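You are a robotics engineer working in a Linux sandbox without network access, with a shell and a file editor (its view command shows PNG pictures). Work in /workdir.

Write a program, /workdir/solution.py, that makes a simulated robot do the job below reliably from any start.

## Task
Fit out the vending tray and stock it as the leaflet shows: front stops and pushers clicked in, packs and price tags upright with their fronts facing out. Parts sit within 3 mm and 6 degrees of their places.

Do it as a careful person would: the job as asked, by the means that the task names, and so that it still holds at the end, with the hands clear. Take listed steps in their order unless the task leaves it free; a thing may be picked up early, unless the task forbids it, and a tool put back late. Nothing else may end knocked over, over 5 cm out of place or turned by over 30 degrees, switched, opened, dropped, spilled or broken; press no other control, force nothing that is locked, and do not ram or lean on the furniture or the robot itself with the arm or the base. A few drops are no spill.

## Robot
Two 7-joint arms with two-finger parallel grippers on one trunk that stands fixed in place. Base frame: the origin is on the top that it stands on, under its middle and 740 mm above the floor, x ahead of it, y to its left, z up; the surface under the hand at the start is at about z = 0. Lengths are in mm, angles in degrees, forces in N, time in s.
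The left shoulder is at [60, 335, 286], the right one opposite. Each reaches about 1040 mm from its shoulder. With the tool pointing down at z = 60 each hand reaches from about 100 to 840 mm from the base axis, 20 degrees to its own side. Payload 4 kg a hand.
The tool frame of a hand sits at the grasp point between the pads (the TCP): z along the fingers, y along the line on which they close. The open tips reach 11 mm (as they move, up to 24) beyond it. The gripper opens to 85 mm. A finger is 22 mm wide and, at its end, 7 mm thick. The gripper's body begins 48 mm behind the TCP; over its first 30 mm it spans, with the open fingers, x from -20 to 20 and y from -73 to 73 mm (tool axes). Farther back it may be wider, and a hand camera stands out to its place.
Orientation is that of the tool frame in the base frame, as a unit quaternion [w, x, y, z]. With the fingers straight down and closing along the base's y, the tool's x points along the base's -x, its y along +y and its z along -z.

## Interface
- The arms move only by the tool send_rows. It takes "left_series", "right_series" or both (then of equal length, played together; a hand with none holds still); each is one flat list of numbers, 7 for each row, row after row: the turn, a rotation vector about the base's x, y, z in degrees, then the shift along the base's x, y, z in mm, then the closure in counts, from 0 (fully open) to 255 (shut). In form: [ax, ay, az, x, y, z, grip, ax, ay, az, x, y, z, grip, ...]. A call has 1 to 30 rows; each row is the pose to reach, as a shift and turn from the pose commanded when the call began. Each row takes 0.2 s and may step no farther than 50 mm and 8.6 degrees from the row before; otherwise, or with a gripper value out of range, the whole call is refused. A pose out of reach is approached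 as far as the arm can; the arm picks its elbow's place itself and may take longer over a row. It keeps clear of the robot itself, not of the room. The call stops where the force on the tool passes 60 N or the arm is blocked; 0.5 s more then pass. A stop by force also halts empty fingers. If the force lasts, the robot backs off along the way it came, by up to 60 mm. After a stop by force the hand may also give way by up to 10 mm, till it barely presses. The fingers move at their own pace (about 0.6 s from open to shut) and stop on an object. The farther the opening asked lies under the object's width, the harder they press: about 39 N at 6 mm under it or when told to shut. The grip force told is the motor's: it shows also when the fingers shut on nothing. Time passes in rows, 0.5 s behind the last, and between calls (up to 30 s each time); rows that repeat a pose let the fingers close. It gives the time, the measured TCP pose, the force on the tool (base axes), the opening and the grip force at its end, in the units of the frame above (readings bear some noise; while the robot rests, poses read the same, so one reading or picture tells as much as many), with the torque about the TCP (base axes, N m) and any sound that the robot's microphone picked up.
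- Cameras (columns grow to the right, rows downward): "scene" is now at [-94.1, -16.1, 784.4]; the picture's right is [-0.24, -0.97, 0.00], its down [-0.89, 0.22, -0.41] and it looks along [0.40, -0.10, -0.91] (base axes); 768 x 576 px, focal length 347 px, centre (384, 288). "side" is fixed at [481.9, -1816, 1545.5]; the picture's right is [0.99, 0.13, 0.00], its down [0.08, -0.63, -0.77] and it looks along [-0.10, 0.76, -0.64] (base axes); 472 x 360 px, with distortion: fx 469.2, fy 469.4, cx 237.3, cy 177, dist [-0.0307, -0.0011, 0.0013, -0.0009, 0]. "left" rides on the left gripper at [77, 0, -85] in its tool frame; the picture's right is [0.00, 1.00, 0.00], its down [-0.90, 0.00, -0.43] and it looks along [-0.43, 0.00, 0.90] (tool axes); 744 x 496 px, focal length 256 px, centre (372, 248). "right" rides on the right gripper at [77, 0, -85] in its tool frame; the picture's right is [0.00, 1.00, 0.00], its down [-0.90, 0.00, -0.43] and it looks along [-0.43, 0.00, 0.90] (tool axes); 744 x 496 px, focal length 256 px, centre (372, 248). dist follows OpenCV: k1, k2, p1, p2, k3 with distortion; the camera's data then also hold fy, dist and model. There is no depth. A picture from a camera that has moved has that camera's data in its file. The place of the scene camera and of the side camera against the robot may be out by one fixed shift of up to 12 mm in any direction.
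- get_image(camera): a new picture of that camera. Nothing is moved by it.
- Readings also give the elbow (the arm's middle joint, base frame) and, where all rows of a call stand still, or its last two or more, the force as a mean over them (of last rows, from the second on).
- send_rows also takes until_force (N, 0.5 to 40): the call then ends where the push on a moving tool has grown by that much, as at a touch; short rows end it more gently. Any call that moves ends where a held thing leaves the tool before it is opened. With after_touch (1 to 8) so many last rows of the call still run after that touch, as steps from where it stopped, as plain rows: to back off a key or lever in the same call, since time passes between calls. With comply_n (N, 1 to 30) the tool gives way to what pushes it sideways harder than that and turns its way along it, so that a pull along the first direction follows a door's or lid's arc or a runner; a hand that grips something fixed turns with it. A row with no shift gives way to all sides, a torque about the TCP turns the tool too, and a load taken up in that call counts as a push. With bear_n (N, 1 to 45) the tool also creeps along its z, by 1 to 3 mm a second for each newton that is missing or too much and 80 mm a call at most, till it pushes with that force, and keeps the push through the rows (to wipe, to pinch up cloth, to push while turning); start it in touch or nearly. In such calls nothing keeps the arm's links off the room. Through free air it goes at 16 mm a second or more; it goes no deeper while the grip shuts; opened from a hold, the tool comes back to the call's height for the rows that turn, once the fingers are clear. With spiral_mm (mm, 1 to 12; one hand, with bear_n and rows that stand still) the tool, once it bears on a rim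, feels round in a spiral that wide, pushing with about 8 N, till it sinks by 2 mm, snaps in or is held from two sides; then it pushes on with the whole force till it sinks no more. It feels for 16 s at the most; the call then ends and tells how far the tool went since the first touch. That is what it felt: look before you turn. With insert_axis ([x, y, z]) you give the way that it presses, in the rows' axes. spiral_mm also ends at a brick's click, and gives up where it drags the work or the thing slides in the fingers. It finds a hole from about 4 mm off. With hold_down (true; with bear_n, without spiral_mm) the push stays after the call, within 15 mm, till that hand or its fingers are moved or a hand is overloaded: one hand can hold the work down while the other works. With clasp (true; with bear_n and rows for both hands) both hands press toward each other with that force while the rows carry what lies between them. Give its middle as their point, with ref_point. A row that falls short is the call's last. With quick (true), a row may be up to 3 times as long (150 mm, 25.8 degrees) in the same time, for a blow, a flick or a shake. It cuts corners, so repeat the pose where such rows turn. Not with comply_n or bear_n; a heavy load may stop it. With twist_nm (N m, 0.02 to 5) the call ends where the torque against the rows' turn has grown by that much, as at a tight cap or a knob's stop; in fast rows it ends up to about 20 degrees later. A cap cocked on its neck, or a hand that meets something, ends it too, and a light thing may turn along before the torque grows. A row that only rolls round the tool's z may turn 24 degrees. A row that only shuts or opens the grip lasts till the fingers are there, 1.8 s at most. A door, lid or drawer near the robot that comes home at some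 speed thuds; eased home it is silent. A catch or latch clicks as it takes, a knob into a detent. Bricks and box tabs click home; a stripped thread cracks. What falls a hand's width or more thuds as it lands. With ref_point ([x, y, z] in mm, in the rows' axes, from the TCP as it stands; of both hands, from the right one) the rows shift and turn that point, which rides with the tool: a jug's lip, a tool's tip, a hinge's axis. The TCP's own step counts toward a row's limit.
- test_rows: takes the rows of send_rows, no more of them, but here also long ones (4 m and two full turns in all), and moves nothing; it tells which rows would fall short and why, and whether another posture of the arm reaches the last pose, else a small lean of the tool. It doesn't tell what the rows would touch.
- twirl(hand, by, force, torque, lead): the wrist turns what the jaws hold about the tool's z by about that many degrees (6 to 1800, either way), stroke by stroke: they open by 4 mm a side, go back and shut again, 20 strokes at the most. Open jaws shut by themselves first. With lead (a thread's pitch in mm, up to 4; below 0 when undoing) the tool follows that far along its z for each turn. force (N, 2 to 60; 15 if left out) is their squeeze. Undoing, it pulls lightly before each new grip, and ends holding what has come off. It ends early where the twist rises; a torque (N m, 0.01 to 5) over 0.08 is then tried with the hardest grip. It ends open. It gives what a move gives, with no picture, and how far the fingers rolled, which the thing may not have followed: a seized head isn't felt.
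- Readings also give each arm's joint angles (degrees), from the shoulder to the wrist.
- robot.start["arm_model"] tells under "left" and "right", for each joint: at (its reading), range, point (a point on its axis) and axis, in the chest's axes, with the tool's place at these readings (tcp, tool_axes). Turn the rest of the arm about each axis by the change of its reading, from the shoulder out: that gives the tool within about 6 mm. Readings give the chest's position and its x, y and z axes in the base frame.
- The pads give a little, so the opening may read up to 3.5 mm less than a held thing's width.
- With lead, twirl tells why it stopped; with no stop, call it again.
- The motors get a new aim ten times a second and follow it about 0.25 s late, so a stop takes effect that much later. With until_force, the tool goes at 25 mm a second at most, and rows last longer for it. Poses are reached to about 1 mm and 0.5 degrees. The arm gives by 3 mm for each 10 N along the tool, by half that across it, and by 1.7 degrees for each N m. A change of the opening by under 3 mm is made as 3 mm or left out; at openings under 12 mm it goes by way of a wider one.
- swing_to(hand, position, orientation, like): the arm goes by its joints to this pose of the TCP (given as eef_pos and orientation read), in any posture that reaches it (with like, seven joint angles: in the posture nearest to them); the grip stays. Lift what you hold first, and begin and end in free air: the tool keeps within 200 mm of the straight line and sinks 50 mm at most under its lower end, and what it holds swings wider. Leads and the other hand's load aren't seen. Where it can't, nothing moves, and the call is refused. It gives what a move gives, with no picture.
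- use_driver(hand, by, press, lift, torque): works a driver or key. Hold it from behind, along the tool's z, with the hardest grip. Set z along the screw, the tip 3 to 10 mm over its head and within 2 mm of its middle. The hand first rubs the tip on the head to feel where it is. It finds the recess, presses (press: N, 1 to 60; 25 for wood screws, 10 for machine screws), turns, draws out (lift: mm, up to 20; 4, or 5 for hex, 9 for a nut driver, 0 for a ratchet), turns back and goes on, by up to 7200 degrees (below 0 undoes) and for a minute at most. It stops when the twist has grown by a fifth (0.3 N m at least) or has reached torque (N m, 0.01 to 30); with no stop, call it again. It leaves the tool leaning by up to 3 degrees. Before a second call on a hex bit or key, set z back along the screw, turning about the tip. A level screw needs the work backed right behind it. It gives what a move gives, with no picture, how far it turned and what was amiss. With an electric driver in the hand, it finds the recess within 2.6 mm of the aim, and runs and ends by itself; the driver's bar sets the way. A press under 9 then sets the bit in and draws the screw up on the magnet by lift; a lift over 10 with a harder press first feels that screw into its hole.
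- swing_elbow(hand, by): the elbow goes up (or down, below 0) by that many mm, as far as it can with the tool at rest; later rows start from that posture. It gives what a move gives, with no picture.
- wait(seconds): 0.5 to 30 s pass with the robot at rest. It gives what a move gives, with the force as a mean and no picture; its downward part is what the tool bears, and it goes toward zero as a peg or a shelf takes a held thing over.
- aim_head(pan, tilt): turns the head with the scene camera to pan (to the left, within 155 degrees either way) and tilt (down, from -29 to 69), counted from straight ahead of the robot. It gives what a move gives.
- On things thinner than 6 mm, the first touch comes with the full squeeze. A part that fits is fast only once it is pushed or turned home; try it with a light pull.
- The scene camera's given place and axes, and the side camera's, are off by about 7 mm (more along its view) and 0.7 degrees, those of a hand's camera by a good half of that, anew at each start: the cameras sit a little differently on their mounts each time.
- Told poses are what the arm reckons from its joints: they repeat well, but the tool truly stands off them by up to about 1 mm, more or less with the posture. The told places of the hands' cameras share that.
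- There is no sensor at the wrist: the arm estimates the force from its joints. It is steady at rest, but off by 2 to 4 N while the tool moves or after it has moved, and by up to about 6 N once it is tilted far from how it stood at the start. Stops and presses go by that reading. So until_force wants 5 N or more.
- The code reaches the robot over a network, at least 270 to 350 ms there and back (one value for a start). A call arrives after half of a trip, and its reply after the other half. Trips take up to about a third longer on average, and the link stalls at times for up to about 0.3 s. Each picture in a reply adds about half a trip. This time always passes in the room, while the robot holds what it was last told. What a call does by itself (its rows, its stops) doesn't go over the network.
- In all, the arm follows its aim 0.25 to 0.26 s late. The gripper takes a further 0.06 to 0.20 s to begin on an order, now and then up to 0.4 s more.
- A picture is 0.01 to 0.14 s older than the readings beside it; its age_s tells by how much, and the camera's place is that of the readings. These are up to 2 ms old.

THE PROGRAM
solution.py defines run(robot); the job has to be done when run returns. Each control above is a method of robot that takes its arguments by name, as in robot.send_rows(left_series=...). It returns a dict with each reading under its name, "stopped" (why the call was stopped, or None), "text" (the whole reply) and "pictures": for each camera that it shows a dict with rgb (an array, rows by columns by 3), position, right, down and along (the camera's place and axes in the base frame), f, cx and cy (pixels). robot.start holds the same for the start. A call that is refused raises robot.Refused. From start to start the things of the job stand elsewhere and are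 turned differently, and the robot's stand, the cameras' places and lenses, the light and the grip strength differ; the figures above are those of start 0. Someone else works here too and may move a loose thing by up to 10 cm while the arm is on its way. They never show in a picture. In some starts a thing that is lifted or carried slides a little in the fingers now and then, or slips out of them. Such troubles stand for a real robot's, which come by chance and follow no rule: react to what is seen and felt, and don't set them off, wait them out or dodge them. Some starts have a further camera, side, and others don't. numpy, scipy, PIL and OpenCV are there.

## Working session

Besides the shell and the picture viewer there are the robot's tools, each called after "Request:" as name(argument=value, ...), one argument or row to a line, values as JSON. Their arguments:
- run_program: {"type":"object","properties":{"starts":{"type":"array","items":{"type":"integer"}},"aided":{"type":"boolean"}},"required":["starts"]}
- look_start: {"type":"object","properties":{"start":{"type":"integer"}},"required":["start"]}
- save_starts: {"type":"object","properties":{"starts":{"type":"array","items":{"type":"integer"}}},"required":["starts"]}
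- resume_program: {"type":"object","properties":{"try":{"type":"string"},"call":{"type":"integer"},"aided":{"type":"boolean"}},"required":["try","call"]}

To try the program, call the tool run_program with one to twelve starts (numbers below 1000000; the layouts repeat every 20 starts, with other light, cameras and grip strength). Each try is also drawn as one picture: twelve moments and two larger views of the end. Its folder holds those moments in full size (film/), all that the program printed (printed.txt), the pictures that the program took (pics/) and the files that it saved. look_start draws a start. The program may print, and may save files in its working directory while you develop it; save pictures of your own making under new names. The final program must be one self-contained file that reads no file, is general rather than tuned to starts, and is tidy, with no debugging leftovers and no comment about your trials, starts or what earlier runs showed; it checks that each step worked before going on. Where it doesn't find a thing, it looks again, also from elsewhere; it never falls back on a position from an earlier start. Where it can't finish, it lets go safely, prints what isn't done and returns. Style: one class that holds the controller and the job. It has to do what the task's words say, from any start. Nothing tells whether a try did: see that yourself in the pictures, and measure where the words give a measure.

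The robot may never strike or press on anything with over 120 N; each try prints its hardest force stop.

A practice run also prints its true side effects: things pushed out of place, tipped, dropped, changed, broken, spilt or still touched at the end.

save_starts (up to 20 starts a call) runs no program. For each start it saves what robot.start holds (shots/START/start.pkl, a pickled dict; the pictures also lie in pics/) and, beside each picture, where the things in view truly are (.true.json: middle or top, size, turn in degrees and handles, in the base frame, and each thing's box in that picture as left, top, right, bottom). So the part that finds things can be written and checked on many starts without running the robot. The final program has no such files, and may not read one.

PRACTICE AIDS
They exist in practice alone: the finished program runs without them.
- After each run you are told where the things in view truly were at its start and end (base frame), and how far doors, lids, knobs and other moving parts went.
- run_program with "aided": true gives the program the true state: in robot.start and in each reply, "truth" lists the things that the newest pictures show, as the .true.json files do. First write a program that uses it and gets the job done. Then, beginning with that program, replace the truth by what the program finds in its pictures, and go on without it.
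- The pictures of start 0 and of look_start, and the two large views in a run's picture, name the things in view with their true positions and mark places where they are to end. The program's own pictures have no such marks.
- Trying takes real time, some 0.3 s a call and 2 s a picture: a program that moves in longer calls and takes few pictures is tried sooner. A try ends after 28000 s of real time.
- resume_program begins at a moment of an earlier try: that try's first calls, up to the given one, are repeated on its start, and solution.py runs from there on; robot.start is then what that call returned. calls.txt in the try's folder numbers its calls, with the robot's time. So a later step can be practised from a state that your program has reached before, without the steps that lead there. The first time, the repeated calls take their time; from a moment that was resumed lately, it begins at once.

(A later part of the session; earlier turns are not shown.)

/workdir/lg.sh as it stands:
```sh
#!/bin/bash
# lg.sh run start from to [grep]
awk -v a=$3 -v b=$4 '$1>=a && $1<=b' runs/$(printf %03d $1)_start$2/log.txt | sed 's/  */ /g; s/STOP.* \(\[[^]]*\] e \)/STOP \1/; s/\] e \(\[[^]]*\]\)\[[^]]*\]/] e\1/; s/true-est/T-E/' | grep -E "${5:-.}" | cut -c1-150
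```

```bash
cd /workdir && ./lg.sh 11 13 916 1230 | grep -v "^[0-9.]* [lr] [0-9]* [0-9]* *\[" | head -150
```

```text
 916.5 r 28 7 STOP [ 278.5 -119.9 84.1] e[-0.5 -0.4 5.2] F [1.2 0.3 1.6] g 49.5 9.0
 916.5 LOW [-0.5 -0.4 0.2]
 917.9 r 2 [ 278.7 -119.9 84. ] e[ 0.2 0. -0.1] F [1.3 0.3 1.8] g 57.6 0.2
 919.4 r 3 [ 278.7 -119.9 129. ] e[0. 0. 0.] F [ 0.8 1. -2. ] g 57.6 0.1
 920.6 r 2 [279.5 -74.7 149.3] e[0.5 0.2 0.4] F [ 1.1 -3.1 -1.7] g 57.6 0.2
 920.6 look 85 right call 432
 920.6 tray [-0. -0.1 0. ][0. 0. 0.] 
 920.6 FIT teal small pack m0.76 sh0.88 L5 [-0.6 0.1 0. ] 0.3 T-E [-0.5 -0.3 0. ] yaw 1 tilt 0
 920.6 OK teal small pack at x -49, y -70
 920.6 == fill red large pack at x -36, y 0 call 432
 920.6 plan right 0.5 [ 437.6 -357.6 98.9] lean 0 open 82 cpu 1.1
 929.0 r 25 [ 438.4 -357.4 152.9] e[ 0.8 0.2 -1. ] F [0.1 0.5 1.2] g 81.6 0.0
 929.0 look 86 right call 434
 929.0 note red large pack [ 437.9 -357.6 52.5] t0 m0.92 sh1.00 L5 T-E [-0.9 -0.4 0.5] yaw 0 tilt 0
 929.0 plan right -0.3 [ 437.9 -357.6 98.9] lean 0 open 82 cpu 1.1
 932.3 r 1 [ 438.5 -357.2 150.1] e[0.6 0.4 0.2] F [ 0.9 -0.1 1.6] g 81.6 0.1
 935.8 r 13 9 [ 437.7 -356.9 98.4] e[-0.2 0.7 -0.5] F [ 1. -1. 1.7] g 81.6 0.1
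 937.4 r 2 [ 438.2 -357.7 99.4] e[ 0.3 -0.1 0.5] F [ 1.3 -1.2 2.5] g 66.9 9.9
 939.1 r 4 [ 437.7 -357.2 144.6] e[-0.5 0.5 0.2] F [-0.5 -0.2 -3.5] g 66.9 8.7
 943.1 r 15 [300.5 -48.6 193.2] e[-0.2 1.1 -0.2] F [ 3.3 -1. -2.3] g 66.9 9.0
 943.1 look 87 right call 440 HELD T-E [-0.1 -1.2 0.7] yaw 0 tilt 0
 943.1 tray [0. 0.4 0. ][ 0. 0. -0.1] 
 944.7 r 1 [300.8 -49.2 191.1] e[ 0.1 0.1 -0.3] F [ 3.2 -0.4 -0.6] g 66.9 9.3
 947.0 r 7 8 [301.5 -49.4 165.9] e[ 0.8 -0.1 0.5] F [1.9 0.5 0.5] g 66.9 9.0
 952.0 r 20 7 STOP [300.8 -50.1 111.1] e[ 0.1 -0.8 4.7] F [ 0.6 -2. 0.1] g 66.9 10.0
 952.0 LOW [ 0.1 -0.8 -0.3]
 953.4 r 2 [300.9 -50. 111.1] e[0.1 0.1 0. ] F [ 0.9 -1.6 0. ] g 75.7 0.0
 955.2 r 4 [300.7 -49.7 156.3] e[-0.2 0.3 0.2] F [ 1.1 -0.9 -2.3] g 75.7 0.1
 956.5 r 2 [301.1 -3.8 175.6] e[ 0.4 0.9 -0.5] F [-0.3 -1.5 -0.4] g 75.7 0.1
 956.5 look 88 right call 447
 956.5 tray [-0.2 -0. 0. ][0. 0. 0.] 
 956.5 FIT red large pack m0.80 sh0.93 L2 [ 0.7 -0.4 0. ] 0.2 T-E [-0.2 -0.7 0.5] yaw 0 tilt 0
 956.5 OK red large pack at x -36, y 0
 956.5 - inspect
 956.5 - view_of
 962.6 r 23 [256.7 -48.8 204.6] e[-0.1 0.5 -0.4] F [ 1.1 0.1 -1.5] g 84.7 0.0
 962.6 look 89 right call 449
 962.6 - view_of
 968.7 r 23 [335.2 -48.7 205.4] e[0.4 0.6 0.4] F [-1.1 0.3 -0.2] g 84.7 0.1
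 968.7 look 90 right call 451
 968.7 tray [0. 0. 0.][0. 0. 0.] same
 968.7 tray [0.1 0.1 0. ][0. 0. 0.] 
 968.7 FIT white divider m0.62 sh0.21 L0 [ 0.1 -0.3 0. ] 0.2 T-E [-0.5 -0.7 0. ] yaw 0 tilt 0
 968.7 FIT white divider m0.72 sh0.63 L0 [ 0.3 -0.3 0. ] 0.0 T-E [-0.5 -0.7 0. ] yaw 0 tilt 0
 968.7 FIT white divider m0.55 sh0.45 L0 [ 0.8 -0.5 0. ] 0.1 T-E [ 0.4 -0.7 0. ] yaw -180 tilt 0
 968.7 FIT white divider m0.70 sh0.71 L0 [ 0.4 -0.3 0. ] 0.0 T-E [ 0.4 -0.7 0. ] yaw -180 tilt 0
 968.7 FIT white divider m0.51 sh0.42 L0 [0.5 0. 0. ] 0.0 T-E [-0.8 -0.7 0. ] yaw 0 tilt 0
 968.7 FIT white divider m0.71 sh0.73 L0 [0.1 0.2 0. ] 0.1 T-E [-0.8 -0.7 0. ] yaw 0 tilt 0
 968.7 FIT white divider m0.79 sh0.47 L0 [ 0.5 -0.7 0. ] 0.1 T-E [ 0. -0.7 0. ] yaw 0 tilt 0
 968.7 FIT white divider m0.76 sh0.63 L0 [ 0.4 -0.6 -0. ] 0.0 T-E [ 0. -0.7 0. ] yaw 0 tilt 0
 968.7 FIT blue front stop m0.81 sh0.82 L44 [-0.4 -0.1 -0. ] 0.0 T-E [-0.4 -0.8 0. ] yaw 0 tilt 0
 968.7 FIT blue front stop m0.00 sh0.00 L0 [0. 0. 0.] 0.0 T-E [-0.4 -0.8 0. ] yaw 0 tilt 0
 968.7 FIT blue front stop m0.86 sh0.82 L45 [-0.6 -0.2 -0. ] 0.1 T-E [-0.2 -0.8 0. ] yaw 0 tilt 0
 968.7 FIT blue front stop m0.00 sh0.00 L0 [0. 0. 0.] 0.0 T-E [-0.2 -0.8 0. ] yaw 0 tilt 0
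 968.7 FIT blue front stop m0.72 sh0.81 L41 [-0.2 -0.4 -0. ] 0.5 
 968.7 FIT blue front stop m0.00 sh0.00 L0 [ 0. -0. 0.] 0.0 
 968.7 FIT orange pusher m0.00 sh0.00 L0 [0. 0. 0.] 0.0 T-E [-0.8 -0.7 0. ] yaw 0 tilt 0
 968.7 FIT orange pusher m0.70 sh0.97 L62 [-0.9 0. -0. ] 0.1 T-E [-0.8 -0.7 0. ] yaw 0 tilt 0
 968.7 FIT orange pusher m0.00 sh0.00 L0 [ 0. -0. 0.] 0.0 T-E [-0.6 -0.7 0. ] yaw 0 tilt 0
 968.7 FIT orange pusher m0.91 sh0.97 L70 [-0.5 -0. 0. ] 0.1 T-E [-0.6 -0.7 0. ] yaw 0 tilt 0
 968.7 FIT orange pusher m0.00 sh0.00 L0 [0. 0. 0.] 0.0 
 968.7 FIT orange pusher m0.87 sh0.97 L71 [-0.6 -0.2 -0. ] 0.3 
 968.7 FIT purple price tag m0.80 sh0.74 L3 [ 0.5 -0.5 -0. ] 0.1 T-E [ 0.3 -0.9 0. ] yaw 0 tilt 0
 968.7 FIT purple price tag m0.83 sh0.57 L0 [ 0.8 -0.8 -0. ] 0.2 T-E [ 0.3 -0.9 0. ] yaw 0 tilt 0
 968.7 FIT red price tag m0.87 sh0.81 L3 [ 0.5 -0.2 0. ] 0.1 T-E [-0.5 -0.9 0. ] yaw 0 tilt 0
 968.7 FIT red price tag m0.00 sh0.00 L0 [0. 0. 0.] 0.0 T-E [-0.5 -0.9 0. ] yaw 0 tilt 0
 968.7 FIT teal price tag m0.81 sh0.80 L4 [ 0.3 -0.4 0. ] 0.1 T-E [-0.4 -0.9 0. ] yaw 0 tilt 0
 968.7 FIT teal price tag m0.82 sh0.55 L0 [ 0.7 0.4 -0. ] 0.0 T-E [-0.4 -0.9 0. ] yaw 0 tilt 0
 968.7 FIT purple small pack m0.88 sh0.48 L0 [ 0.2 -0.3 -0. ] 0.1 T-E [-0.2 -0.7 0. ] yaw 0 tilt 0
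 968.7 FIT purple small pack m0.74 sh0.80 L2 [ 0. -0.3 -0. ] 0.0 T-E [-0.2 -0.7 0. ] yaw 0 tilt 0
 968.7 FIT purple small pack m0.79 sh0.89 L3 [0.1 0.1 0. ] 0.2 T-E [0.3 0.2 0. ] yaw 0 tilt 0
 968.7 FIT purple small pack m0.84 sh0.52 L0 [0.4 0.6 0. ] 0.1 T-E [0.3 0.2 0. ] yaw 0 tilt 0
 968.7 FIT teal small pack m0.06 sh0.44 L0 [-2.5 0. -0. ] 0.2 
 968.7 FIT teal small pack m0.12 sh0.80 L2 [ 0. -0. 0.] 0.0 
 968.7 FIT teal small pack m0.77 sh0.88 L3 [ 0. -0.5 0. ] 0.1 T-E [-0.4 -0.8 0. ] yaw 1 tilt 0
 968.7 FIT teal small pack m0.62 sh0.94 L1 [ 0. -0.2 0. ] 0.1 T-E [-0.4 -0.8 0. ] yaw 1 tilt 0
 968.7 FIT red large pack m0.82 sh0.97 L5 [ 0.4 -0.7 0. ] 0.3 T-E [-0.3 -0.8 0.5] yaw 0 tilt 0
 968.7 FIT red large pack m0.85 sh0.94 L4 [ 0.8 -0.4 0. ] 0.2 T-E [-0.3 -0.8 0.5] yaw 0 tilt 0
 968.7 == fill teal small pack at x -22, y -70 call 451
 968.7 - free_hands
 968.7 - search
 968.7 - view_of
 972.3 r 4 [ 287.1 -135.8 214.7] e[ 0.1 -0.6 -0.3] F [2.2 0.6 0.9] g 84.7 0.0
 972.3 look 91 right call 453
 972.3 - view_of
 976.9 r 12 [ 328.7 -143.1 245.4] e[ 0.2 -0.1 0.4] F [-0.5 0.5 -0.5] g 84.7 0.1
 976.9 look 92 right call 455
 976.9 note teal small pack [ 560.7 -280.3 37. ] t0 m0.75 sh0.82 L3 T-E [-0.7 0.3 0. ] yaw 4 tilt 0
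 976.9 plan left inf [ 556.1 -270.7 72. ] lean 90 open 64 cpu 0.8
 976.9 - move_aside
 976.9 plan right 0.4 [ 560.7 -280.3 74.7] lean 0 open 39 cpu 0.7
 983.2 r 12 [ 560.8 -280.3 144.8] e[ 0.1 -0. -0.2] F [0.2 0.5 0.9] g 39.2 0.1
 983.2 look 93 right call 457
 983.2 note teal small pack [ 560.7 -280. 37. ] t0 m0.89 sh1.00 L0 T-E [-0.7 0. -0. ] yaw 0 tilt 0
 983.2 plan right -0.3 [ 560.7 -280. 74.7] lean 0 open 39 cpu 0.7
 985.8 r 1 [ 560.4 -279.6 129.2] e[-0.3 0.4 -0.5] F [1.9 0.7 1.7] g 39.2 0.1
 985.8 look 94 right call 459
 985.8 note teal small pack [ 560.6 -280.1 37. ] t0 m0.88 sh1.00 L0 T-E [-0.6 0.1 -0. ] yaw 0 tilt 0
 985.8 - view_of
 990.2 r 14 [ 543.6 -249.7 165.8] e[ 0.7 -0.3 0.8] F [ 0.1 0.3 -2.2] g 85.1 0.0
 990.2 look 95 right call 461
 990.2 note teal small pack [ 560.6 -280.6 37.4] t2 m0.82 sh1.00 L4 T-E [-0.6 0.6 -0.4] yaw 0 tilt 0
 990.2 - view_of
 996.5 r 23 [ 579.8 -312.3 165.6] e[0.8 0.2 0.6] F [-0.4 1.5 -1.1] g 85.1 0.1
 996.5 look 96 right call 463
 996.5 note teal small pack [ 560.6 -280.4 37. ] t0 m0.87 sh1.00 L6 T-E [-0.6 0.4 -0. ] yaw 0 tilt 0
 996.5 plan right -0.3 [ 560.6 -280.4 72.1] lean 0 open 64 cpu 0.7
 999.3 r 2 [ 560.4 -280.3 145.9] e[-0.2 0.1 0.9] F [-0.1 -2. -0.6] g 64.5 0.0
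 999.3 look 97 right call 465
 999.3 note teal small pack [ 560.7 -280.6 37. ] t0 m0.81 sh1.00 L6 T-E [-0.7 0.6 0. ] yaw 0 tilt 0
 999.3 plan right -0.3 [ 560.7 -280.6 72.1] lean 0 open 64 cpu 0.6
1001.7 look 98 right call 467
1001.7 note teal small pack [ 560.9 -281. 37. ] t0 m0.87 sh1.00 L7 T-E [-0.9 1. -0. ] yaw -0 tilt 0
1001.7 plan right -0.3 [ 560.9 -281. 72.1] lean 0 open 64 cpu 0.6
1011.7 !! pick the fingers closed to 49.5 mm on a small pack 50 mm wide
1011.7 == fill teal small pack at x -22, y -70 call 471
1011.7 - free_hands
1014.6 - search
1014.6 plan left inf [ 555.6 -271.8 72. ] lean 90 open 64 cpu 0.7
1014.6 - move_aside
1014.6 plan right 0.2 [ 560.9 -281. 74.7] lean 0 open 39 cpu 0.7
1020.1 look 99 right call 474
1020.1 note teal small pack [ 560.6 -280.3 37. ] t0 m0.88 sh1.00 L0 T-E [-0.6 -0.7 0. ] yaw -0 tilt 0
1020.1 plan right -0.3 [ 560.6 -280.3 74.7] lean 0 open 39 cpu 0.6
1022.6 look 100 right call 476
1022.6 note teal small pack [ 560.9 -280.5 37. ] t0 m0.88 sh1.00 L0 T-E [-0.9 -0.5 -0. ] yaw 0 tilt 0
1022.6 plan right -0.3 [ 560.9 -280.5 74.7] lean 0 open 39 cpu 0.7
1031.9 - put_down
1038.7 r 18 7 STOP [ 560. -279.9 74.3] e[-0.2 0.2 14.8] F [ 0.2 -0.3 1.8] g 24.9 10.6
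1042.1 plan left inf [ 565. -270.7 72. ] lean 90 open 64 cpu 0.7
1042.1 !! pick the small pack cannot be grasped where it is
1042.1 == fill teal small pack at x -22, y -70 call 484
1042.1 - free_hands
1045.8 - search
1045.8 plan left inf [ 565. -270.7 72. ] lean 90 open 64 cpu 0.6
1045.8 - move_aside
1045.8 plan right 0.2 [ 559.7 -279.8 74.7] lean 0 open 39 cpu 0.6
1049.2 look 101 right call 487
1049.2 note teal small pack [ 560. -279.5 37. ] t0 m0.81 sh1.00 L0 T-E [-1. -0.5 -0. ] yaw -0 tilt 0
1049.2 plan right -0.3 [ 560. -279.5 74.7] lean 0 open 39 cpu 0.7
1051.8 look 102 right call 489
1051.8 note teal small pack [ 560.1 -279.6 37. ] t0 m0.81 sh1.00 L0 T-E [-1.1 -0.4 -0. ] yaw -0 tilt 0
1051.8 plan right -0.3 [ 560.1 -279.6 74.7] lean 0 open 39 cpu 0.6
1061.4 - put_down
1066.8 r 18 7 STOP [ 561.3 -280.6 75. ] e[ 0.8 -0.3 14.9] F [1.2 1.4 1.8] g 24.9 10.0
1069.8 plan left inf [ 566.1 -271.2 72. ] lean 90 open 64 cpu 0.7
1069.8 !! pick the small pack cannot be grasped where it is
1069.8 == fill teal small pack at x -22, y -70 call 497
1069.8 - free_hands
1073.5 - search
```

```bash
cd /workdir && ./lg.sh 11 4 130 420 | head -190
```

```text
 131.2 l 15 [348.2 207.7 144.8] e[-0.2 -0.2 -0.2] F [-0.1 -0.1 0.4] g 18.5 0.0
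 131.2 look 21 left call 50
 131.2 note white divider [348.3 208.4 24.6] t0 m0.88 sh1.00 L0 T-E [-0.3 0.6 -0.6] yaw -180 tilt 0
 131.2 note red price tag [412.9 75.1 20.5] t0 m0.81 sh0.87 L0 T-E [ 0.1 -0.1 -0.5] yaw 1 tilt 0
 131.2 note teal price tag [412.2 0.5 20.5] t2 m0.74 sh0.91 L0 T-E [ 0.8 -0.5 -0.5] yaw 1 tilt 0
 131.2 note white divider [343.1 276.3 24.6] t0 m0.89 sh1.00 L0 T-E [-1.1 0.7 -0.6] yaw -180 tilt 0
 131.2 note white divider [337.5 242.6 24.6] t0 m0.80 sh0.83 L0 T-E [10.5 0.4 -0.6] yaw -180 tilt 0
 131.2 note white divider [357.3 345.5 20. ] t0 m0.89 sh1.00 L0 T-E [-0.3 0.5 -0. ] yaw 180 tilt 0
 131.2 plan left -0.3 [348.3 208.4 50.7] lean 0 open 18 cpu 0.8
 134.9 l 1 [349.2 208.4 106.1] e[ 0.9 -0. 0.4] F [ 0.1 -0.3 -0.8] g 18.5 0.0
 134.9 look 22 left call 52
 134.9 note white divider [348.4 208.4 24.6] t0 m0.88 sh1.00 L0 T-E [-0.4 0.6 -0.6] yaw -180 tilt 0
 134.9 note red price tag [412.8 74.8 20.5] t0 m0.79 sh0.89 L0 T-E [ 0.2 0.2 -0.5] yaw 0 tilt 0
 134.9 note white divider [343. 276.2 24.6] t0 m0.87 sh0.97 L0 T-E [-1. 0.8 -0.6] yaw -180 tilt 0
 134.9 note white divider [357.1 345.5 20. ] t0 m0.89 sh1.00 L0 T-E [-0.1 0.5 -0. ] yaw 180 tilt 0
 134.9 plan left -0.3 [348.4 208.4 50.7] lean 0 open 18 cpu 0.8
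 137.8 l 1 [349. 208.6 101.9] e[0.6 0.2 0.2] F [-1.1 -0.4 0.1] g 18.5 0.0
 141.2 l 13 9 [348.6 208.4 50.4] e[ 0.2 0. -0.3] F [-0.3 0.7 -1.1] g 18.5 0.1
 142.8 l 2 [349. 208.4 50.5] e[ 0.6 0. -0.2] F [0.3 0.2 0. ] g 3.9 36.9
 144.3 l 3 [349.4 208.1 95.6] e[ 0.4 -0.3 0.1] F [-0.3 -1. 0.3] g 3.9 36.8
 150.7 l 27 [ 274.7 -100.2 85.2] e[-0.6 0.1 -0.7] F [ 0.2 -0.1 -1.3] g 3.9 37.1
 150.7 look 23 left call 58 HELD T-E [ 0.7 0.3 -0.3] yaw -180 tilt 0
 150.7 tray [ 0.5 0.6 -0. ][0. 0. 0.] 
 152.2 l 1 [276.5 -99.8 83.6] e[ 0.7 -0.1 -0.3] F [ 0.2 0.6 -1.4] g 3.9 37.3
 153.4 l 2 8 [276.2 -99.9 75.8] e[ 0.4 -0.2 -0.1] F [ 0.8 1.4 -1.2] g 3.9 36.8
 157.4 l 16 7 STOP [ 276.2 -100.1 58.8] e[ 0.4 -0.4 5.9] F [-0.7 0.7 -1.1] g 3.9 36.3
 157.4 LOW [ 0.4 -0.4 0.9]
 158.8 l 2 [ 276.2 -100.1 58.8] e[0. 0. 0.] F [-0.4 0.6 -1.8] g 12.0 0.1
 160.4 l 4 [276.6 -99.6 104.2] e[0.4 0.5 0.4] F [-0.1 0.3 -0.2] g 12.0 0.1
 161.7 l 2 [275.9 -53.9 123.4] e[-1. 0.7 -0.6] F [ 0.2 0.2 -0.2] g 12.0 0.1
 161.7 look 24 left call 65
 161.7 tray [ 0.1 -0.1 0. ][ 0. 0. -0.] 
 161.7 FIT white divider m0.93 sh0.93 L0 [-0.1 -0.1 0. ] 0.4 T-E [ 0.6 -0.2 0. ] yaw -180 tilt 0
 161.7 OK white divider at x -8, y -100
 161.7 == fill white divider at x -8, y -40 call 65
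 161.7 plan left 0.9 [349. 276.2 50.7] lean 0 open 18 cpu 0.6
 161.7 plan left 0.8 [343.5 242.5 50.7] lean 0 open 18 cpu 0.7
 161.7 plan left 0.9 [363.1 345. 46.1] lean 0 open 18 cpu 0.4
 170.7 l 25 [342.9 243.3 144.3] e[-0.6 0.8 -0.7] F [ 0.3 -0.3 -0.8] g 17.9 0.0
 170.7 look 25 left call 67
 170.7 note white divider [335.6 242.4 24.6] t0 m0.82 sh1.00 L0 T-E [12.4 0.6 -0.6] yaw -180 tilt 0
 170.7 note red price tag [412.7 75. 20.5] t0 m0.85 sh0.94 L1 T-E [ 0.3 0. -0.5] yaw 0 tilt 0
 170.7 note teal price tag [412.4 1.7 20.5] t0 m0.74 sh1.00 L1 T-E [ 0.6 -1.7 -0.5] yaw 1 tilt 0
 170.7 note orange pusher [296.8 432.9 25. ] t0 m0.91 sh1.00 L105 T-E [-0.8 -0.9 0. ] yaw -2 tilt 0
 170.7 note white divider [342.7 276.3 24.6] t0 m0.87 sh0.87 L0 T-E [-0.7 0.7 -0.6] yaw -180 tilt 0
 170.7 note white divider [357.2 345.3 20. ] t0 m0.86 sh1.00 L0 T-E [-0.2 0.7 0. ] yaw 180 tilt 0
 170.7 plan left 0.0 [341.6 242.3 50.7] lean 0 open 18 cpu 0.7
 173.6 l 1 [341.5 241.9 105.2] e[-0.1 -0.4 -0.5] F [-1. 0.7 -0.3] g 17.9 0.2
 173.6 look 26 left call 69
 173.6 note white divider [335.5 242.5 24.6] t0 m0.78 sh1.00 L0 T-E [12.5 0.5 -0.6] yaw -180 tilt 0
 173.6 note red price tag [412.4 75.2 20.5] t0 m0.81 sh0.90 L1 T-E [ 0.6 -0.2 -0.5] yaw 0 tilt 0
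 173.6 note white divider [342.6 276.4 24.6] t0 m0.85 sh0.83 L0 T-E [-0.6 0.6 -0.6] yaw -180 tilt 0
 173.6 note white divider [356.9 345.5 20. ] t0 m0.89 sh1.00 L0 T-E [ 0.1 0.5 -0. ] yaw 180 tilt 0
 173.6 plan left 0.0 [341.5 242.5 50.7] lean 0 open 18 cpu 0.7
 176.3 l 1 [341.5 242.9 101.2] e[ 0. 0.4 -0.5] F [ 0.5 -0.7 0. ] g 17.9 0.1
 179.7 l 13 9 [341.4 242.1 50.5] e[-0.1 -0.4 -0.2] F [ 0.6 0.8 -1.4] g 17.9 0.1
 181.3 l 2 [341.4 242.3 50.4] e[-0.1 -0.2 -0.3] F [ 0.8 1.4 -1.1] g 3.9 36.7
 182.7 l 3 [341.6 242.5 96. ] e[0.2 0.2 0.6] F [ 0.1 1.8 -1.5] g 3.9 36.5
 188.1 l 23 [270.9 -40.1 86.3] e[ 0.1 -0.3 0.5] F [ 0.1 -0.3 -2.1] g 3.9 36.1
 188.1 look 27 left call 75 HELD T-E [-12.8 0.2 -0.5] yaw -180 tilt 0
 188.1 tray [-0.1 -0.1 0. ][0. 0. 0.] 
 189.6 l 1 [270. -40.2 83.5] e[-0.6 -0.3 -0.3] F [0. 0.7 0. ] g 3.9 36.5
 190.8 l 2 8 [270.8 -40. 75.1] e[ 0.2 -0.1 -0.7] F [ 1. 0.3 -1.1] g 3.9 37.1
 192.9 l 16 7 STOP [270.9 -40.4 71.6] e[ 0.3 -0.5 18.8] F [-0.2 1.5 0.7] g 3.9 36.5
 194.9 l 6 [270.9 -40.2 71.2] e[ 1. -0.7 3.1] F [2.6 0.7 6. ] g 3.9 36.9
 196.9 l 6 [272.3 -40.2 70.9] e[-0.5 -0.5 2.8] F [ 0.2 -0.7 5. ] g 3.9 37.4
 198.9 l 6 [269.8 -40.7 70.7] e[1.3 0.6 2.6] F [2.7 0.4 5.6] g 3.9 37.2
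 200.9 l 6 [273.7 -41.2 70.4] e[-0.1 -0.3 2.3] F [0.3 0.2 3.6] g 3.9 36.9
 202.9 l 6 [270.5 -37.9 70.7] e[ 1.4 -0.3 2.6] F [ 2.6 -1. 5.3] g 3.9 36.7
 204.9 l 6 [268.5 -42.5 70.3] e[-0.6 1.1 2.2] F [0.5 1.4 3.7] g 3.9 36.8
 206.9 l 6 [274.3 -42.2 70. ] e[-0.5 -1.1 1.9] F [-1.2 0.4 3.4] g 3.9 36.9
 208.9 l 6 [272.5 -37.6 70.3] e[ 1.6 -1.5 2.2] F [ 1.4 -1.3 2.9] g 3.9 36.7
 210.1 l 2 [270.9 -39.6 71.4] e[ 0. 0.8 -0.2] F [ 0.9 -0.1 -0.9] g 3.9 37.2
 210.1 STIR False [ 0.3 -0.5 13.8] -> [ 0.3 0.3 13.6] 17s
 210.1 LOW [ 0.3 0.3 13.6]
 210.1 !! seat the divider does not go into its place
 210.1 == fill white divider at x -8, y -40 call 87
 210.1 - free_hands
 212.9 l 10 14 [271.1 -39.4 121.9] e[0.2 0.2 0.5] F [-0.1 -0.1 -0.9] g 3.9 36.6
 212.9 - put_down
 219.8 l 26 [485.8 440. 65.5] e[-0.1 0. -0.3] F [-0.1 -0.3 -0.9] g 3.9 36.7
 223.2 l 18 7 STOP [486.5 440.7 46.8] e[ 0.6 0.7 16. ] F [0.4 0.7 0.4] g 3.9 37.1
 224.6 l 2 [486.3 440.7 46.8] e[-0.2 0. 0. ] F [ 0.6 0. -0.6] g 12.0 0.1
 226.2 l 4 [485.8 440.2 91.7] e[-0.5 -0.5 -0.1] F [-0.8 -0.2 -0.5] g 12.0 0.2
 226.2 - search
 226.2 plan left 0.8 [348.6 276.4 50.7] lean 0 open 18 cpu 0.6
 226.2 plan left 0.0 [480.2 440.6 46.1] lean 0 open 18 cpu 0.2
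 226.2 plan left 0.7 [362.9 345. 46.1] lean 0 open 18 cpu 0.4
 229.9 l 4 [479.5 440.9 145.8] e[-0.7 0.3 0.8] F [ 0.1 0.3 -0.2] g 17.9 0.0
 229.9 look 28 left call 94
 229.9 note white divider [480.9 440.5 20. ] t0 m0.86 sh1.00 L0 T-E [12.1 0.5 -0. ] yaw -180 tilt 0
 229.9 note orange pusher [512.1 298.3 25. ] t0 m0.94 sh1.00 L88 T-E [-0.1 0.7 0. ] yaw 1 tilt 0
 229.9 plan left -0.5 [480.9 440.5 46.1] lean 0 open 18 cpu 0.2
 232.0 l 2 [480.7 440.1 100.3] e[-0.2 -0.4 -0.8] F [ 0.5 0.3 -0.6] g 17.9 0.1
 232.0 look 29 left call 96
 232.0 note white divider [480.6 440.4 20. ] t0 m0.86 sh1.00 L0 T-E [12.4 0.6 -0. ] yaw -180 tilt 0
 232.0 note orange pusher [511.8 297.9 25. ] t0 m0.93 sh1.00 L111 T-E [0.2 1.1 0. ] yaw 1 tilt 0
 232.0 plan left -0.5 [480.6 440.4 46.1] lean 0 open 18 cpu 0.2
 233.9 l 1 [480.3 440.6 97.1] e[-0.3 0.2 -0. ] F [ 0.4 -0.3 -0.3] g 17.9 0.1
 237.3 l 13 9 [480.4 440.1 45.7] e[-0.2 -0.3 -0.4] F [-0.8 -0.3 -1.4] g 17.9 0.0
 238.9 l 2 [480.4 440.1 45.8] e[-0.2 -0.3 -0.3] F [-1.1 -0.7 -1.8] g 3.9 36.5
 240.3 l 3 [480.3 440. 91.7] e[-0.1 -0.1 0.9] F [ 0.9 0. -0.4] g 3.9 36.9
 246.6 l 27 [276.3 -40.4 84.7] e[-0.4 -0.5 -1.1] F [-0.4 -0.2 -0.8] g 3.9 37.4
 246.6 look 30 left call 102 HELD T-E [-12.2 0.5 0.1] yaw -180 tilt 0
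 246.6 tray [-0.1 0.2 0. ][ 0. 0. -0.] 
 248.2 l 1 [276.3 -40.4 83.6] e[-0.3 -0.7 -0.2] F [ 1.5 -0.2 -0.4] g 3.9 36.8
 249.4 l 2 8 [276.4 -39.6 75.7] e[-0.2 0.1 -0.1] F [-0.3 0.3 0. ] g 3.9 37.1
 252.1 l 16 7 STOP [276.8 -40.2 67.8] e[ 0.2 -0.5 15. ] F [ 0.4 -1.4 -1.3] g 3.9 36.5
 254.1 l 6 [276.9 -40. 66.9] e[ 1.1 -0.7 2.6] F [1.1 0. 6.1] g 3.9 36.8
 256.1 l 6 [278.5 -40. 66.8] e[-0.2 -0.5 2.5] F [-1.6 -1.3 4.1] g 3.9 37.1
 258.1 l 6 [274.7 -40.2 67. ] e[0.3 0.9 2.7] F [2.4 1.4 5.1] g 3.9 37.2
 260.1 l 6 [279. -41.7 66.3] e[-0.7 -1. 2. ] F [-1.4 -0.9 2.9] g 3.9 36.8
 262.1 l 6 [275.8 -38.4 66.9] e[ 0.8 -1. 2.6] F [ 3.9 -0.8 5.2] g 3.9 37.1
 264.1 l 6 [274.9 -42.7 66.5] e[-0.1 0.7 2.2] F [-0.4 1.6 2.6] g 3.9 37.2
 266.1 l 6 [280. -41.7 66. ] e[-0.7 -0.8 1.7] F [-1. -0.8 4. ] g 3.9 36.7
 267.1 l 1 [280.2 -41.4 66.7] e[0.2 0.3 0.7] F [2.2 0.8 1. ] g 3.9 36.9
 267.1 STIR True [ 0.2 -0.5 10. ] -> [ 3.6 -1.7 8.9] 15s
 269.1 l 9 7 STOP [280.3 -41.8 63.4] e[ 0.3 -0.1 10.6] F [ 1.5 -0.4 0.8] g 3.9 37.2
 271.1 l 6 [280.3 -41.3 63.4] e[ 1. -0.4 3.5] F [1.4 0. 5.8] g 3.9 36.8
 273.1 l 6 [281.2 -41.6 63.3] e[-1. -0.5 3.4] F [-2.4 -1.2 4.7] g 3.9 37.1
 275.1 l 6 [279. -41.5 63.5] e[1.1 1.2 3.6] F [2.4 2.9 6.6] g 3.9 36.9
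 277.1 l 6 [280.9 -42.5 63.4] e[-2.3 -0.2 3.5] F [-3.9 -0.6 5.3] g 3.9 37.1
 279.1 l 6 [279.8 -39.6 63. ] e[ 1.3 -0.6 3.1] F [ 2.9 -1.2 5.3] g 3.9 37.2
 281.2 l 6 [277.7 -42.8 63.4] e[-0.8 2.2 3.5] F [-1.3 4.5 8.2] g 3.9 37.4
 283.2 l 6 [281. -43.4 63.5] e[-3.2 -0.9 3.6] F [-3.1 1.4 5.4] g 3.9 37.1
 285.1 l 6 [280.9 -38.6 63.5] e[ 0.6 -1.1 3.6] F [ 1.2 -0.9 4.5] g 3.9 37.0
 286.4 l 2 [279.9 -41.4 63.5] e[-0.4 0.4 0.1] F [-0.4 -0.1 -0.9] g 3.9 36.7
 286.4 STIR False [ 3.7 -2.1 5.6] -> [ 3.3 -1.7 5.7] 17s
 286.4 LOW [ 3.3 -1.7 5.7]
 286.4 !! seat the divider does not go into its place
 286.4 == fill white divider at x -8, y -40 call 123
 286.4 - free_hands
 289.4 l 11 14 [279.9 -41.2 113.7] e[0. 0.2 0.2] F [ 0.6 1. -1.2] g 3.9 36.7
 289.4 - put_down
 296.2 l 26 [479.4 440.2 66. ] e[-0.5 0.2 0.2] F [ 0.2 0.1 -1.5] g 3.9 37.5
 299.2 l 18 7 STOP [479.5 440.4 50.9] e[-0.4 0.4 20.1] F [ 1. -0.4 0.1] g 3.9 36.5
 300.7 l 2 [479.4 440.3 50.8] e[-0.1 -0.1 -0.1] F [ 0.6 1.2 -1. ] g 12.0 0.1
 302.1 l 3 [479.2 440.1 95.4] e[-0.2 -0.2 -0.4] F [ 0.1 -0.1 -1.3] g 12.0 0.0
 302.1 - search
 302.1 plan left 0.8 [348.6 276.4 50.7] lean 0 open 18 cpu 0.6
 302.1 plan left 0.0 [479.2 440.4 46.1] lean 0 open 18 cpu 0.2
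 302.1 plan left 0.7 [362.9 345. 46.1] lean 0 open 18 cpu 0.4
 305.7 l 4 [479.7 440.4 144.4] e[ 0.5 0. -0.6] F [ 1. -0.1 -0.7] g 17.9 0.0
 305.7 look 31 left call 130
 305.7 note white divider [477. 440.4 20. ] t0 m0.86 sh1.00 L0 T-E [12. -0.4 -0. ] yaw -180 tilt 0
 305.7 note orange pusher [512.1 298.3 25. ] t0 m0.95 sh1.00 L88 T-E [-0.1 0.7 0. ] yaw 1 tilt 0
 305.7 plan left -0.5 [477. 440.4 46.1] lean 0 open 18 cpu 0.2
 307.9 l 2 [476.9 440.5 100.8] e[-0.1 0.1 -0.3] F [-0.2 -0.7 0. ] g 17.9 0.0
 307.9 look 32 left call 132
 307.9 note white divider [477.5 440.3 20. ] t0 m0.86 sh1.00 L0 T-E [11.5 -0.3 -0. ] yaw -180 tilt 0
 307.9 note orange pusher [512.2 298.1 25. ] t0 m0.92 sh1.00 L111 T-E [-0.2 0.9 0. ] yaw 1 tilt 0
 307.9 plan left -0.5 [477.5 440.3 46.1] lean 0 open 18 cpu 0.2
 309.9 l 1 [477.5 440.5 97.4] e[-0. 0.2 0.3] F [0.5 1.1 0.1] g 17.9 0.0
 313.4 l 13 9 [477.8 439.8 45.9] e[ 0.3 -0.5 -0.2] F [ 0.3 0.3 -0.7] g 17.9 0.0
 315.0 l 2 [477.9 439.8 46.1] e[ 0.4 -0.5 0. ] F [ 0.2 0.4 -0.5] g 3.9 37.4
 316.6 l 4 [477.9 440. 91.2] e[0. 0.2 0.1] F [ 0.2 0.2 -0.6] g 3.9 36.7
 322.9 l 27 [275.7 -39.8 85.9] e[-0.4 -0.1 -0.2] F [-0.1 0. -0.1] g 3.9 36.9
 322.9 look 33 left call 138 HELD T-E [-11. -0.3 0.2] yaw -180 tilt 0
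 322.9 tray [ 0.4 -0.2 0. ][0. 0. 0.2] 
 324.4 l 1 [276.8 -40. 84.3] e[ 0.2 -0. 0.2] F [ 0.3 -0.4 -1.6] g 3.9 37.1
 325.8 l 3 8 [277.2 -40.3 76.1] e[ 0.6 -0.3 0. ] F [-1.1 0.8 -0.9] g 3.9 36.7
 328.0 l 16 7 STOP [277. -40.3 71.2] e[ 0.4 -0.3 18.1] F [-0.5 0.1 0.6] g 3.9 36.9
 330.0 l 6 [276.5 -39.4 70.1] e[ 0.5 -0. 2.4] F [ 2.1 -0.4 4.5] g 3.9 37.3
 332.0 l 6 [277.7 -40.4 69.4] e[-1.2 -0.8 1.7] F [-1.3 0.2 4.5] g 3.9 36.8
 333.0 l 1 [278. -39.9 70.2] e[0.3 0.5 0.8] F [0.7 0.4 2.9] g 3.9 37.1
 333.0 STIR True [ 0.4 -0.3 13.1] -> [ 1.4 0.1 12.1] 5s
 335.3 l 11 7 STOP [278.2 -40.4 64.3] e[ 0.5 0. 11.2] F [0.9 0. 2. ] g 3.9 36.7
 337.3 l 6 [278.1 -40.5 63.9] e[ 0.9 -1. 3.1] F [ 0.7 -0.9 4.5] g 3.9 36.8
 339.4 l 6 [278.9 -41.3 63.5] e[-1.2 -1.6 2.7] F [-2.1 -1.9 4.8] g 3.9 37.1
 341.4 l 6 [276.8 -40.4 63.8] e[1. 0.9 3. ] F [1.2 2.2 5.4] g 3.9 36.8
 343.4 l 6 [280.2 -42.1 63.7] e[-0.9 -1.2 2.9] F [-2.1 -0.4 7.3] g 3.9 36.8
 345.4 l 6 [277.9 -38.6 63.8] e[ 1.5 -1. 3. ] F [1.1 0.7 6.6] g 3.9 36.8
 347.4 l 6 [275.4 -42.5 63.7] e[-1. 1.1 2.9] F [-2.3 3.1 8.4] g 3.9 36.3
 349.4 l 6 [280.4 -42.7 63.6] e[-1.7 -1.6 2.8] F [-4.1 -1. 5.4] g 3.9 36.8
 351.4 l 6 [279.8 -38.3 63.6] e[ 1.6 -2.2 2.8] F [ 1.2 -2.6 4.2] g 3.9 36.3
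 352.6 l 2 [277.9 -40. 63.9] e[-0.3 0.4 -0.4] F [1.5 0.5 0.1] g 3.9 36.5
 352.6 STIR False [ 1.6 -0.4 6.2] -> [ 1.3 -0. 5.8] 17s
 352.6 LOW [ 1.3 -0. 5.8]
 352.6 !! seat the divider does not go into its place
 352.6 == fill white divider at x -8, y -40 call 154
 352.6 - free_hands
 355.6 l 10 14 [276.8 -39.8 112.8] e[-1.1 0.2 -1.1] F [ 0.1 -0.4 -0.8] g 3.9 36.8
 355.6 - put_down
 362.4 l 26 [480.4 440.4 65.4] e[ 0. 0.4 -0.7] F [-0.1 -0.5 -0.4] g 3.9 37.0
 365.4 l 18 7 STOP [480.4 440.3 51.3] e[ 0. 0.3 20.2] F [ 0.1 -1. 1.2] g 3.9 36.6
 366.8 l 2 [480.2 440.3 51.2] e[-0.2 0. -0.1] F [ 0.1 -1.3 -0.3] g 12.0 0.1
 368.2 l 3 [479.5 439.9 96.3] e[-0.7 -0.4 0.1] F [ 0.5 0. -0.8] g 12.0 0.1
 368.2 - search
 368.2 plan left 0.8 [348.6 276.4 50.7] lean 0 open 18 cpu 0.6
 368.2 plan left 0.0 [479.6 440.4 46.1] lean 0 open 18 cpu 0.2
```

```bash
cd /workdir && cat src/c_vision.py
```

```text
# ---------------------------------------------------------------- pictures

HUES = {"orange": (19, 8, 0.40, 2), "red": (358, 9, 0.36, 2), "purple": (267, 20, 0.28, 2),
        "teal": (187, 11, 0.38, 2), "blue": (200, 25, 0.10, 0.47)}  # hue, width, saturation span


def ramp(value, low, high):
    return np.clip((value - low) / (high - low), 0, 1)


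def camera_pose(picture):
    pose = shift(*picture["position"])
    axes = np.array([picture["right"], picture["down"], picture["along"]], float).T
    pose[:3, :3] = Rotation.from_matrix(axes).as_matrix()
    return pose


def make_view(picture):
    """A picture with its colour cast taken out, and its camera."""
    rgb = cv2.GaussianBlur(np.asarray(picture["rgb"], np.float32), (0, 0), 0.7) + 2
    light = rgb.mean(2)
    usable = (light > 0.6 * np.percentile(light, 70)) & (rgb.max(2) < 252)
    tints = (rgb / light[..., None])[usable][::7]
    cast = np.median(tints, 0)
    cast = np.median(tints[np.abs(tints - cast).max(1) < 0.06], 0)
    gain = 1 / (cast * np.median(light[usable]))
    rgb = (rgb * gain).astype(np.float32)
    told = camera_pose(picture)
    return Record(rgb=rgb, light=rgb.mean(2), ceiling=257 * gain.mean(), told=told, camera=told, focal=float(picture["f"]),
                  centre=np.array([picture["cx"], picture["cy"]]) - 0.5, maps={},
                  blind=np.zeros(light.shape, bool), screens=np.zeros((0, 4, 4)))


def project(view, points):
    local = (np.asarray(points, float) - view.camera[:3, 3]) @ view.camera[:3, :3]
    return local[..., :2] / np.maximum(local[..., 2:], 1.0) * view.focal + view.centre


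def back_project(view, pixels, height):
    """Where the rays of these pixels meet the level plane at this height."""
    pixels = np.asarray(pixels, float)
    rays = np.concatenate([(pixels - view.centre) / view.focal, np.ones(pixels.shape[:-1] + (1,))], -1)
    rays = rays @ view.camera[:3, :3].T
    return view.camera[:3, 3] + rays * (height - view.camera[2, 3]) / np.minimum(rays[..., 2:], -1e-3)


def in_frame(view, pixels, margin=4):
    return np.all((pixels > margin) & (pixels < np.array(view.light.shape[::-1]) - 1 - margin), -1)


def read(image, pixels):
    """Values of an image at a table of (column, row) places."""
    if not pixels.size:
        return np.zeros(pixels.shape[:2] + image.shape[2:])
    return cv2.remap(image, pixels.astype(np.float32), None, cv2.INTER_LINEAR, borderMode=cv2.BORDER_REPLICATE)


def fill(image, outline, value=1):
    points = np.round(np.clip(outline, -2e4, 2e4) * 8).astype(np.int32)
    cv2.fillConvexPoly(image, cv2.convexHull(points), value, shift=3)


def box_mask(view, boxes):
    """The pixels that these boxes cover."""
    mask = np.zeros(view.light.shape, np.uint8)
    for points in corners(boxes):
        depth = (points - view.camera[:3, 3]) @ view.camera[:3, 2] - 15
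        front, behind = depth > 0, depth <= 0
        if front.any():
            share = (depth[front, None] / (depth[front, None] - depth[behind]))[..., None]
            cuts = points[front, None] + share * (points[behind] - points[front, None])
            fill(mask, project(view, np.vstack([points[front], cuts.reshape(-1, 3)])))
    return mask > 0


def level_grid(centre, half, step, height):
    """Points of a level square; rows run along x and columns along y."""
    line = np.arange(-int(half / step), int(half / step) + 1) * step
    x, y = np.meshgrid(centre[0] + line, centre[1] + line, indexing="ij")
    return np.stack([x, y, np.full_like(x, height)], -1)


def rectify(view, image, grid):
    pixels = project(view, grid).astype(np.float32)
    return cv2.remap(image, pixels[..., 0], pixels[..., 1], cv2.INTER_LINEAR)


def strongest_edge(strength, offsets, width):
    """Place and strength of the best edge in each profile, the near ones preferred."""
    peak = np.zeros_like(strength, bool)
    peak[:, 1:-1] = (strength[:, 1:-1] >= strength[:, :-2]) & (strength[:, 1:-1] > strength[:, 2:])
    worth = np.sqrt(np.maximum(strength, 0)) * peak * np.exp(-0.5 * (offsets / width) ** 2)
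    k = np.clip(worth.argmax(1), 1, len(offsets) - 2)
    rows = np.arange(len(k))
    a, b, c = strength[rows, k - 1], strength[rows, k], strength[rows, k + 1]
    fine = np.clip(0.5 * (a - c) / np.minimum(a - 2 * b + c, -1e-9), -0.5, 0.5)
    return offsets[k] + fine * (offsets[1] - offsets[0]), b * peak[rows, k]


def image_normals(view, points, tangents):
    pixels = project(view, points)
    along = unit(project(view, points + 0.5 * tangents) - pixels)
    return pixels, np.stack([-along[:, 1], along[:, 0]], -1), along


def profiles(image, pixels, normals, along, reach):
    """Image values across each edge point, smoothed along the edge."""
    offsets = np.arange(-reach - 1.0, reach + 1.01, 0.5)
    places = pixels[:, None] + offsets[:, None] * normals[:, None]
    return offsets, sum(read(image, places + k * along[:, None]) for k in (-1.2, 0, 1.2)) / 3


def unseen(view, points, pixels, normals, boxes, margin=2.0):
    """Which edge points lie out of the picture, or behind or just beside one of the boxes."""
    origin = view.camera[:3, 3]
    depth = np.linalg.norm(points - origin, axis=1)
    beside = normals @ view.camera[:3, :2].T * (margin * depth / view.focal)[:, None]
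    hidden = ~in_frame(view, pixels)
    for side in (-1, 1):
        hidden |= box_hits(origin, unit(points + side * beside - origin), boxes) < depth - 2.5
    return hidden


# ---------------------------------------------------------------- finding the tray

def borders(x, y, z, counts):
    """Points round a dark level rectangle, each with the direction from dark to bright."""
    along_x, along_y = (np.linspace(*span, count + 2)[1:-1] for span, count in zip((x, y), counts))
    return ([(u, y[k], z, 0, 2 * k - 1, 0) for k in (0, 1) for u in along_x]
            + [(x[k], v, z, 2 * k - 1, 0, 0) for k in (0, 1) for v in along_y])


STRIPES = np.array([row for y in LANES.values() for row in borders((-58, 58), (y - 3, y + 3), PLATE, (20, 4))])
FRAME = np.array(borders((-112.5, 83.5), (-154, 154), 3, (20, 30)))


def match_tray(view, centre, reach, yaws, step):
    """Best match of the tray's pattern of dark and bright round a place: (score, pose)."""
    grid = level_grid(centre, reach + 190, step, PLATE)
    light = rectify(view, np.minimum(view.light, 1.3) * ~view.blind, grid)
    seen = rectify(view, (~view.blind).astype(np.float32), grid)
    light += (1 - seen) * 0.8
    cells, best = level_grid((0, 0), 190, step, 0), (-1.0, None)
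    for yaw in yaws:
        x, y = np.moveaxis(apply(turn("z", -yaw), cells), -1, 0)[:2]
        frame = (np.abs(x + 14) < 98) & (np.abs(y) < 154)
        plate = (np.abs(x + 8) < 72) & (np.abs(y) < 138)
        stripes = (np.abs(x) < 58) & (np.abs(np.abs(np.abs(y) - 35) - 35) < 3)
        pattern = (1.0 - (frame & ~plate) - 2.0 * stripes).astype(np.float32)
        score = cv2.matchTemplate(light, pattern, cv2.TM_CCOEFF_NORMED)
        _, top, _, (column, row) = cv2.minMaxLoc(score)
        if top > best[0]:
            place = grid[row + len(cells) // 2, column + len(cells) // 2]
            best = top, shift(*place[:2]) @ turn("z", yaw)
    return best


def line_edges(view, lines, pose, reach, boxes):
    """Where this view shows these border points: the points, their pixels and image normals."""
    points, outward = apply(pose, lines[:, :3]), lines[:, 3:] @ pose[:3, :3].T
    pixels, normals, along = image_normals(view, points, np.cross(outward, Z))
    normals *= np.sign(np.sum((project(view, points + outward) - pixels) * normals, 1))[:, None]
    offsets, values = profiles(view.light, pixels, normals, along, reach)
    offset, strength = strongest_edge(np.gradient(values, axis=1), offsets, reach)
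    good = (strength > 0.03) & ~unseen(view, points, pixels, normals, np.concatenate([view.screens, boxes]), 4.0)
    return lines[good, :3], (pixels + offset[:, None] * normals)[good], normals[good]


def misfit(view, pose, edges):
    points, pixels, normals = edges[:3]
    return np.sum((project(view, apply(pose, points)) - pixels) * normals, 1)


def fit_lines(view, lines, pose, spread, boxes=NO_BOXES, reaches=(4, 2)):
    """A pose by the borders in one view, the borders seen, and how many of them fit."""
    move, edges = np.zeros(6), None
    for reach in reaches:
        edges = line_edges(view, lines, pose @ small_move(move), reach, boxes)
        move = least_squares(lambda m: np.r_[misfit(view, pose @ small_move(m), edges), m / spread],
                             move, loss="soft_l1", f_scale=0.5).x
    pose = pose @ small_move(move)
    return pose, edges, int(np.sum(np.abs(misfit(view, pose, edges)) < 0.7))


def calibrate(sightings, tray):
    """Solves for the tray's place and each camera's true place on its mount."""
    hands = sorted({view.hand for view, _ in sightings})

    def unpack(x):
        mounts = {hand: small_move(x[3 + 6 * k:9 + 6 * k]) for k, hand in enumerate(hands)}
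        return tray @ shift(x[0], x[1]) @ turn("z", x[2]), mounts, x[3 + 6 * len(hands):].reshape(-1, 6)

    def errors(x):
        pose, mounts, slack = unpack(x)
        parts = [(slack / [0.4, 0.4, 0.4, 0.05, 0.05, 0.08]).ravel(),
                 x[3:3 + 6 * len(hands)] / np.tile([8, 8, 8, 1, 1, 1], len(hands))]
        for (view, edges), own in zip(sightings, slack):
            camera = view.told @ mounts[view.hand] @ small_move(own)
            parts.append(misfit(Record(camera=camera, focal=view.focal, centre=view.centre), pose, edges))
        return np.concatenate(parts)

    x = least_squares(errors, np.zeros(3 + 6 * (len(hands) + len(sightings)))).x
    return unpack(least_squares(errors, x, loss="soft_l1").x)[:2]
```

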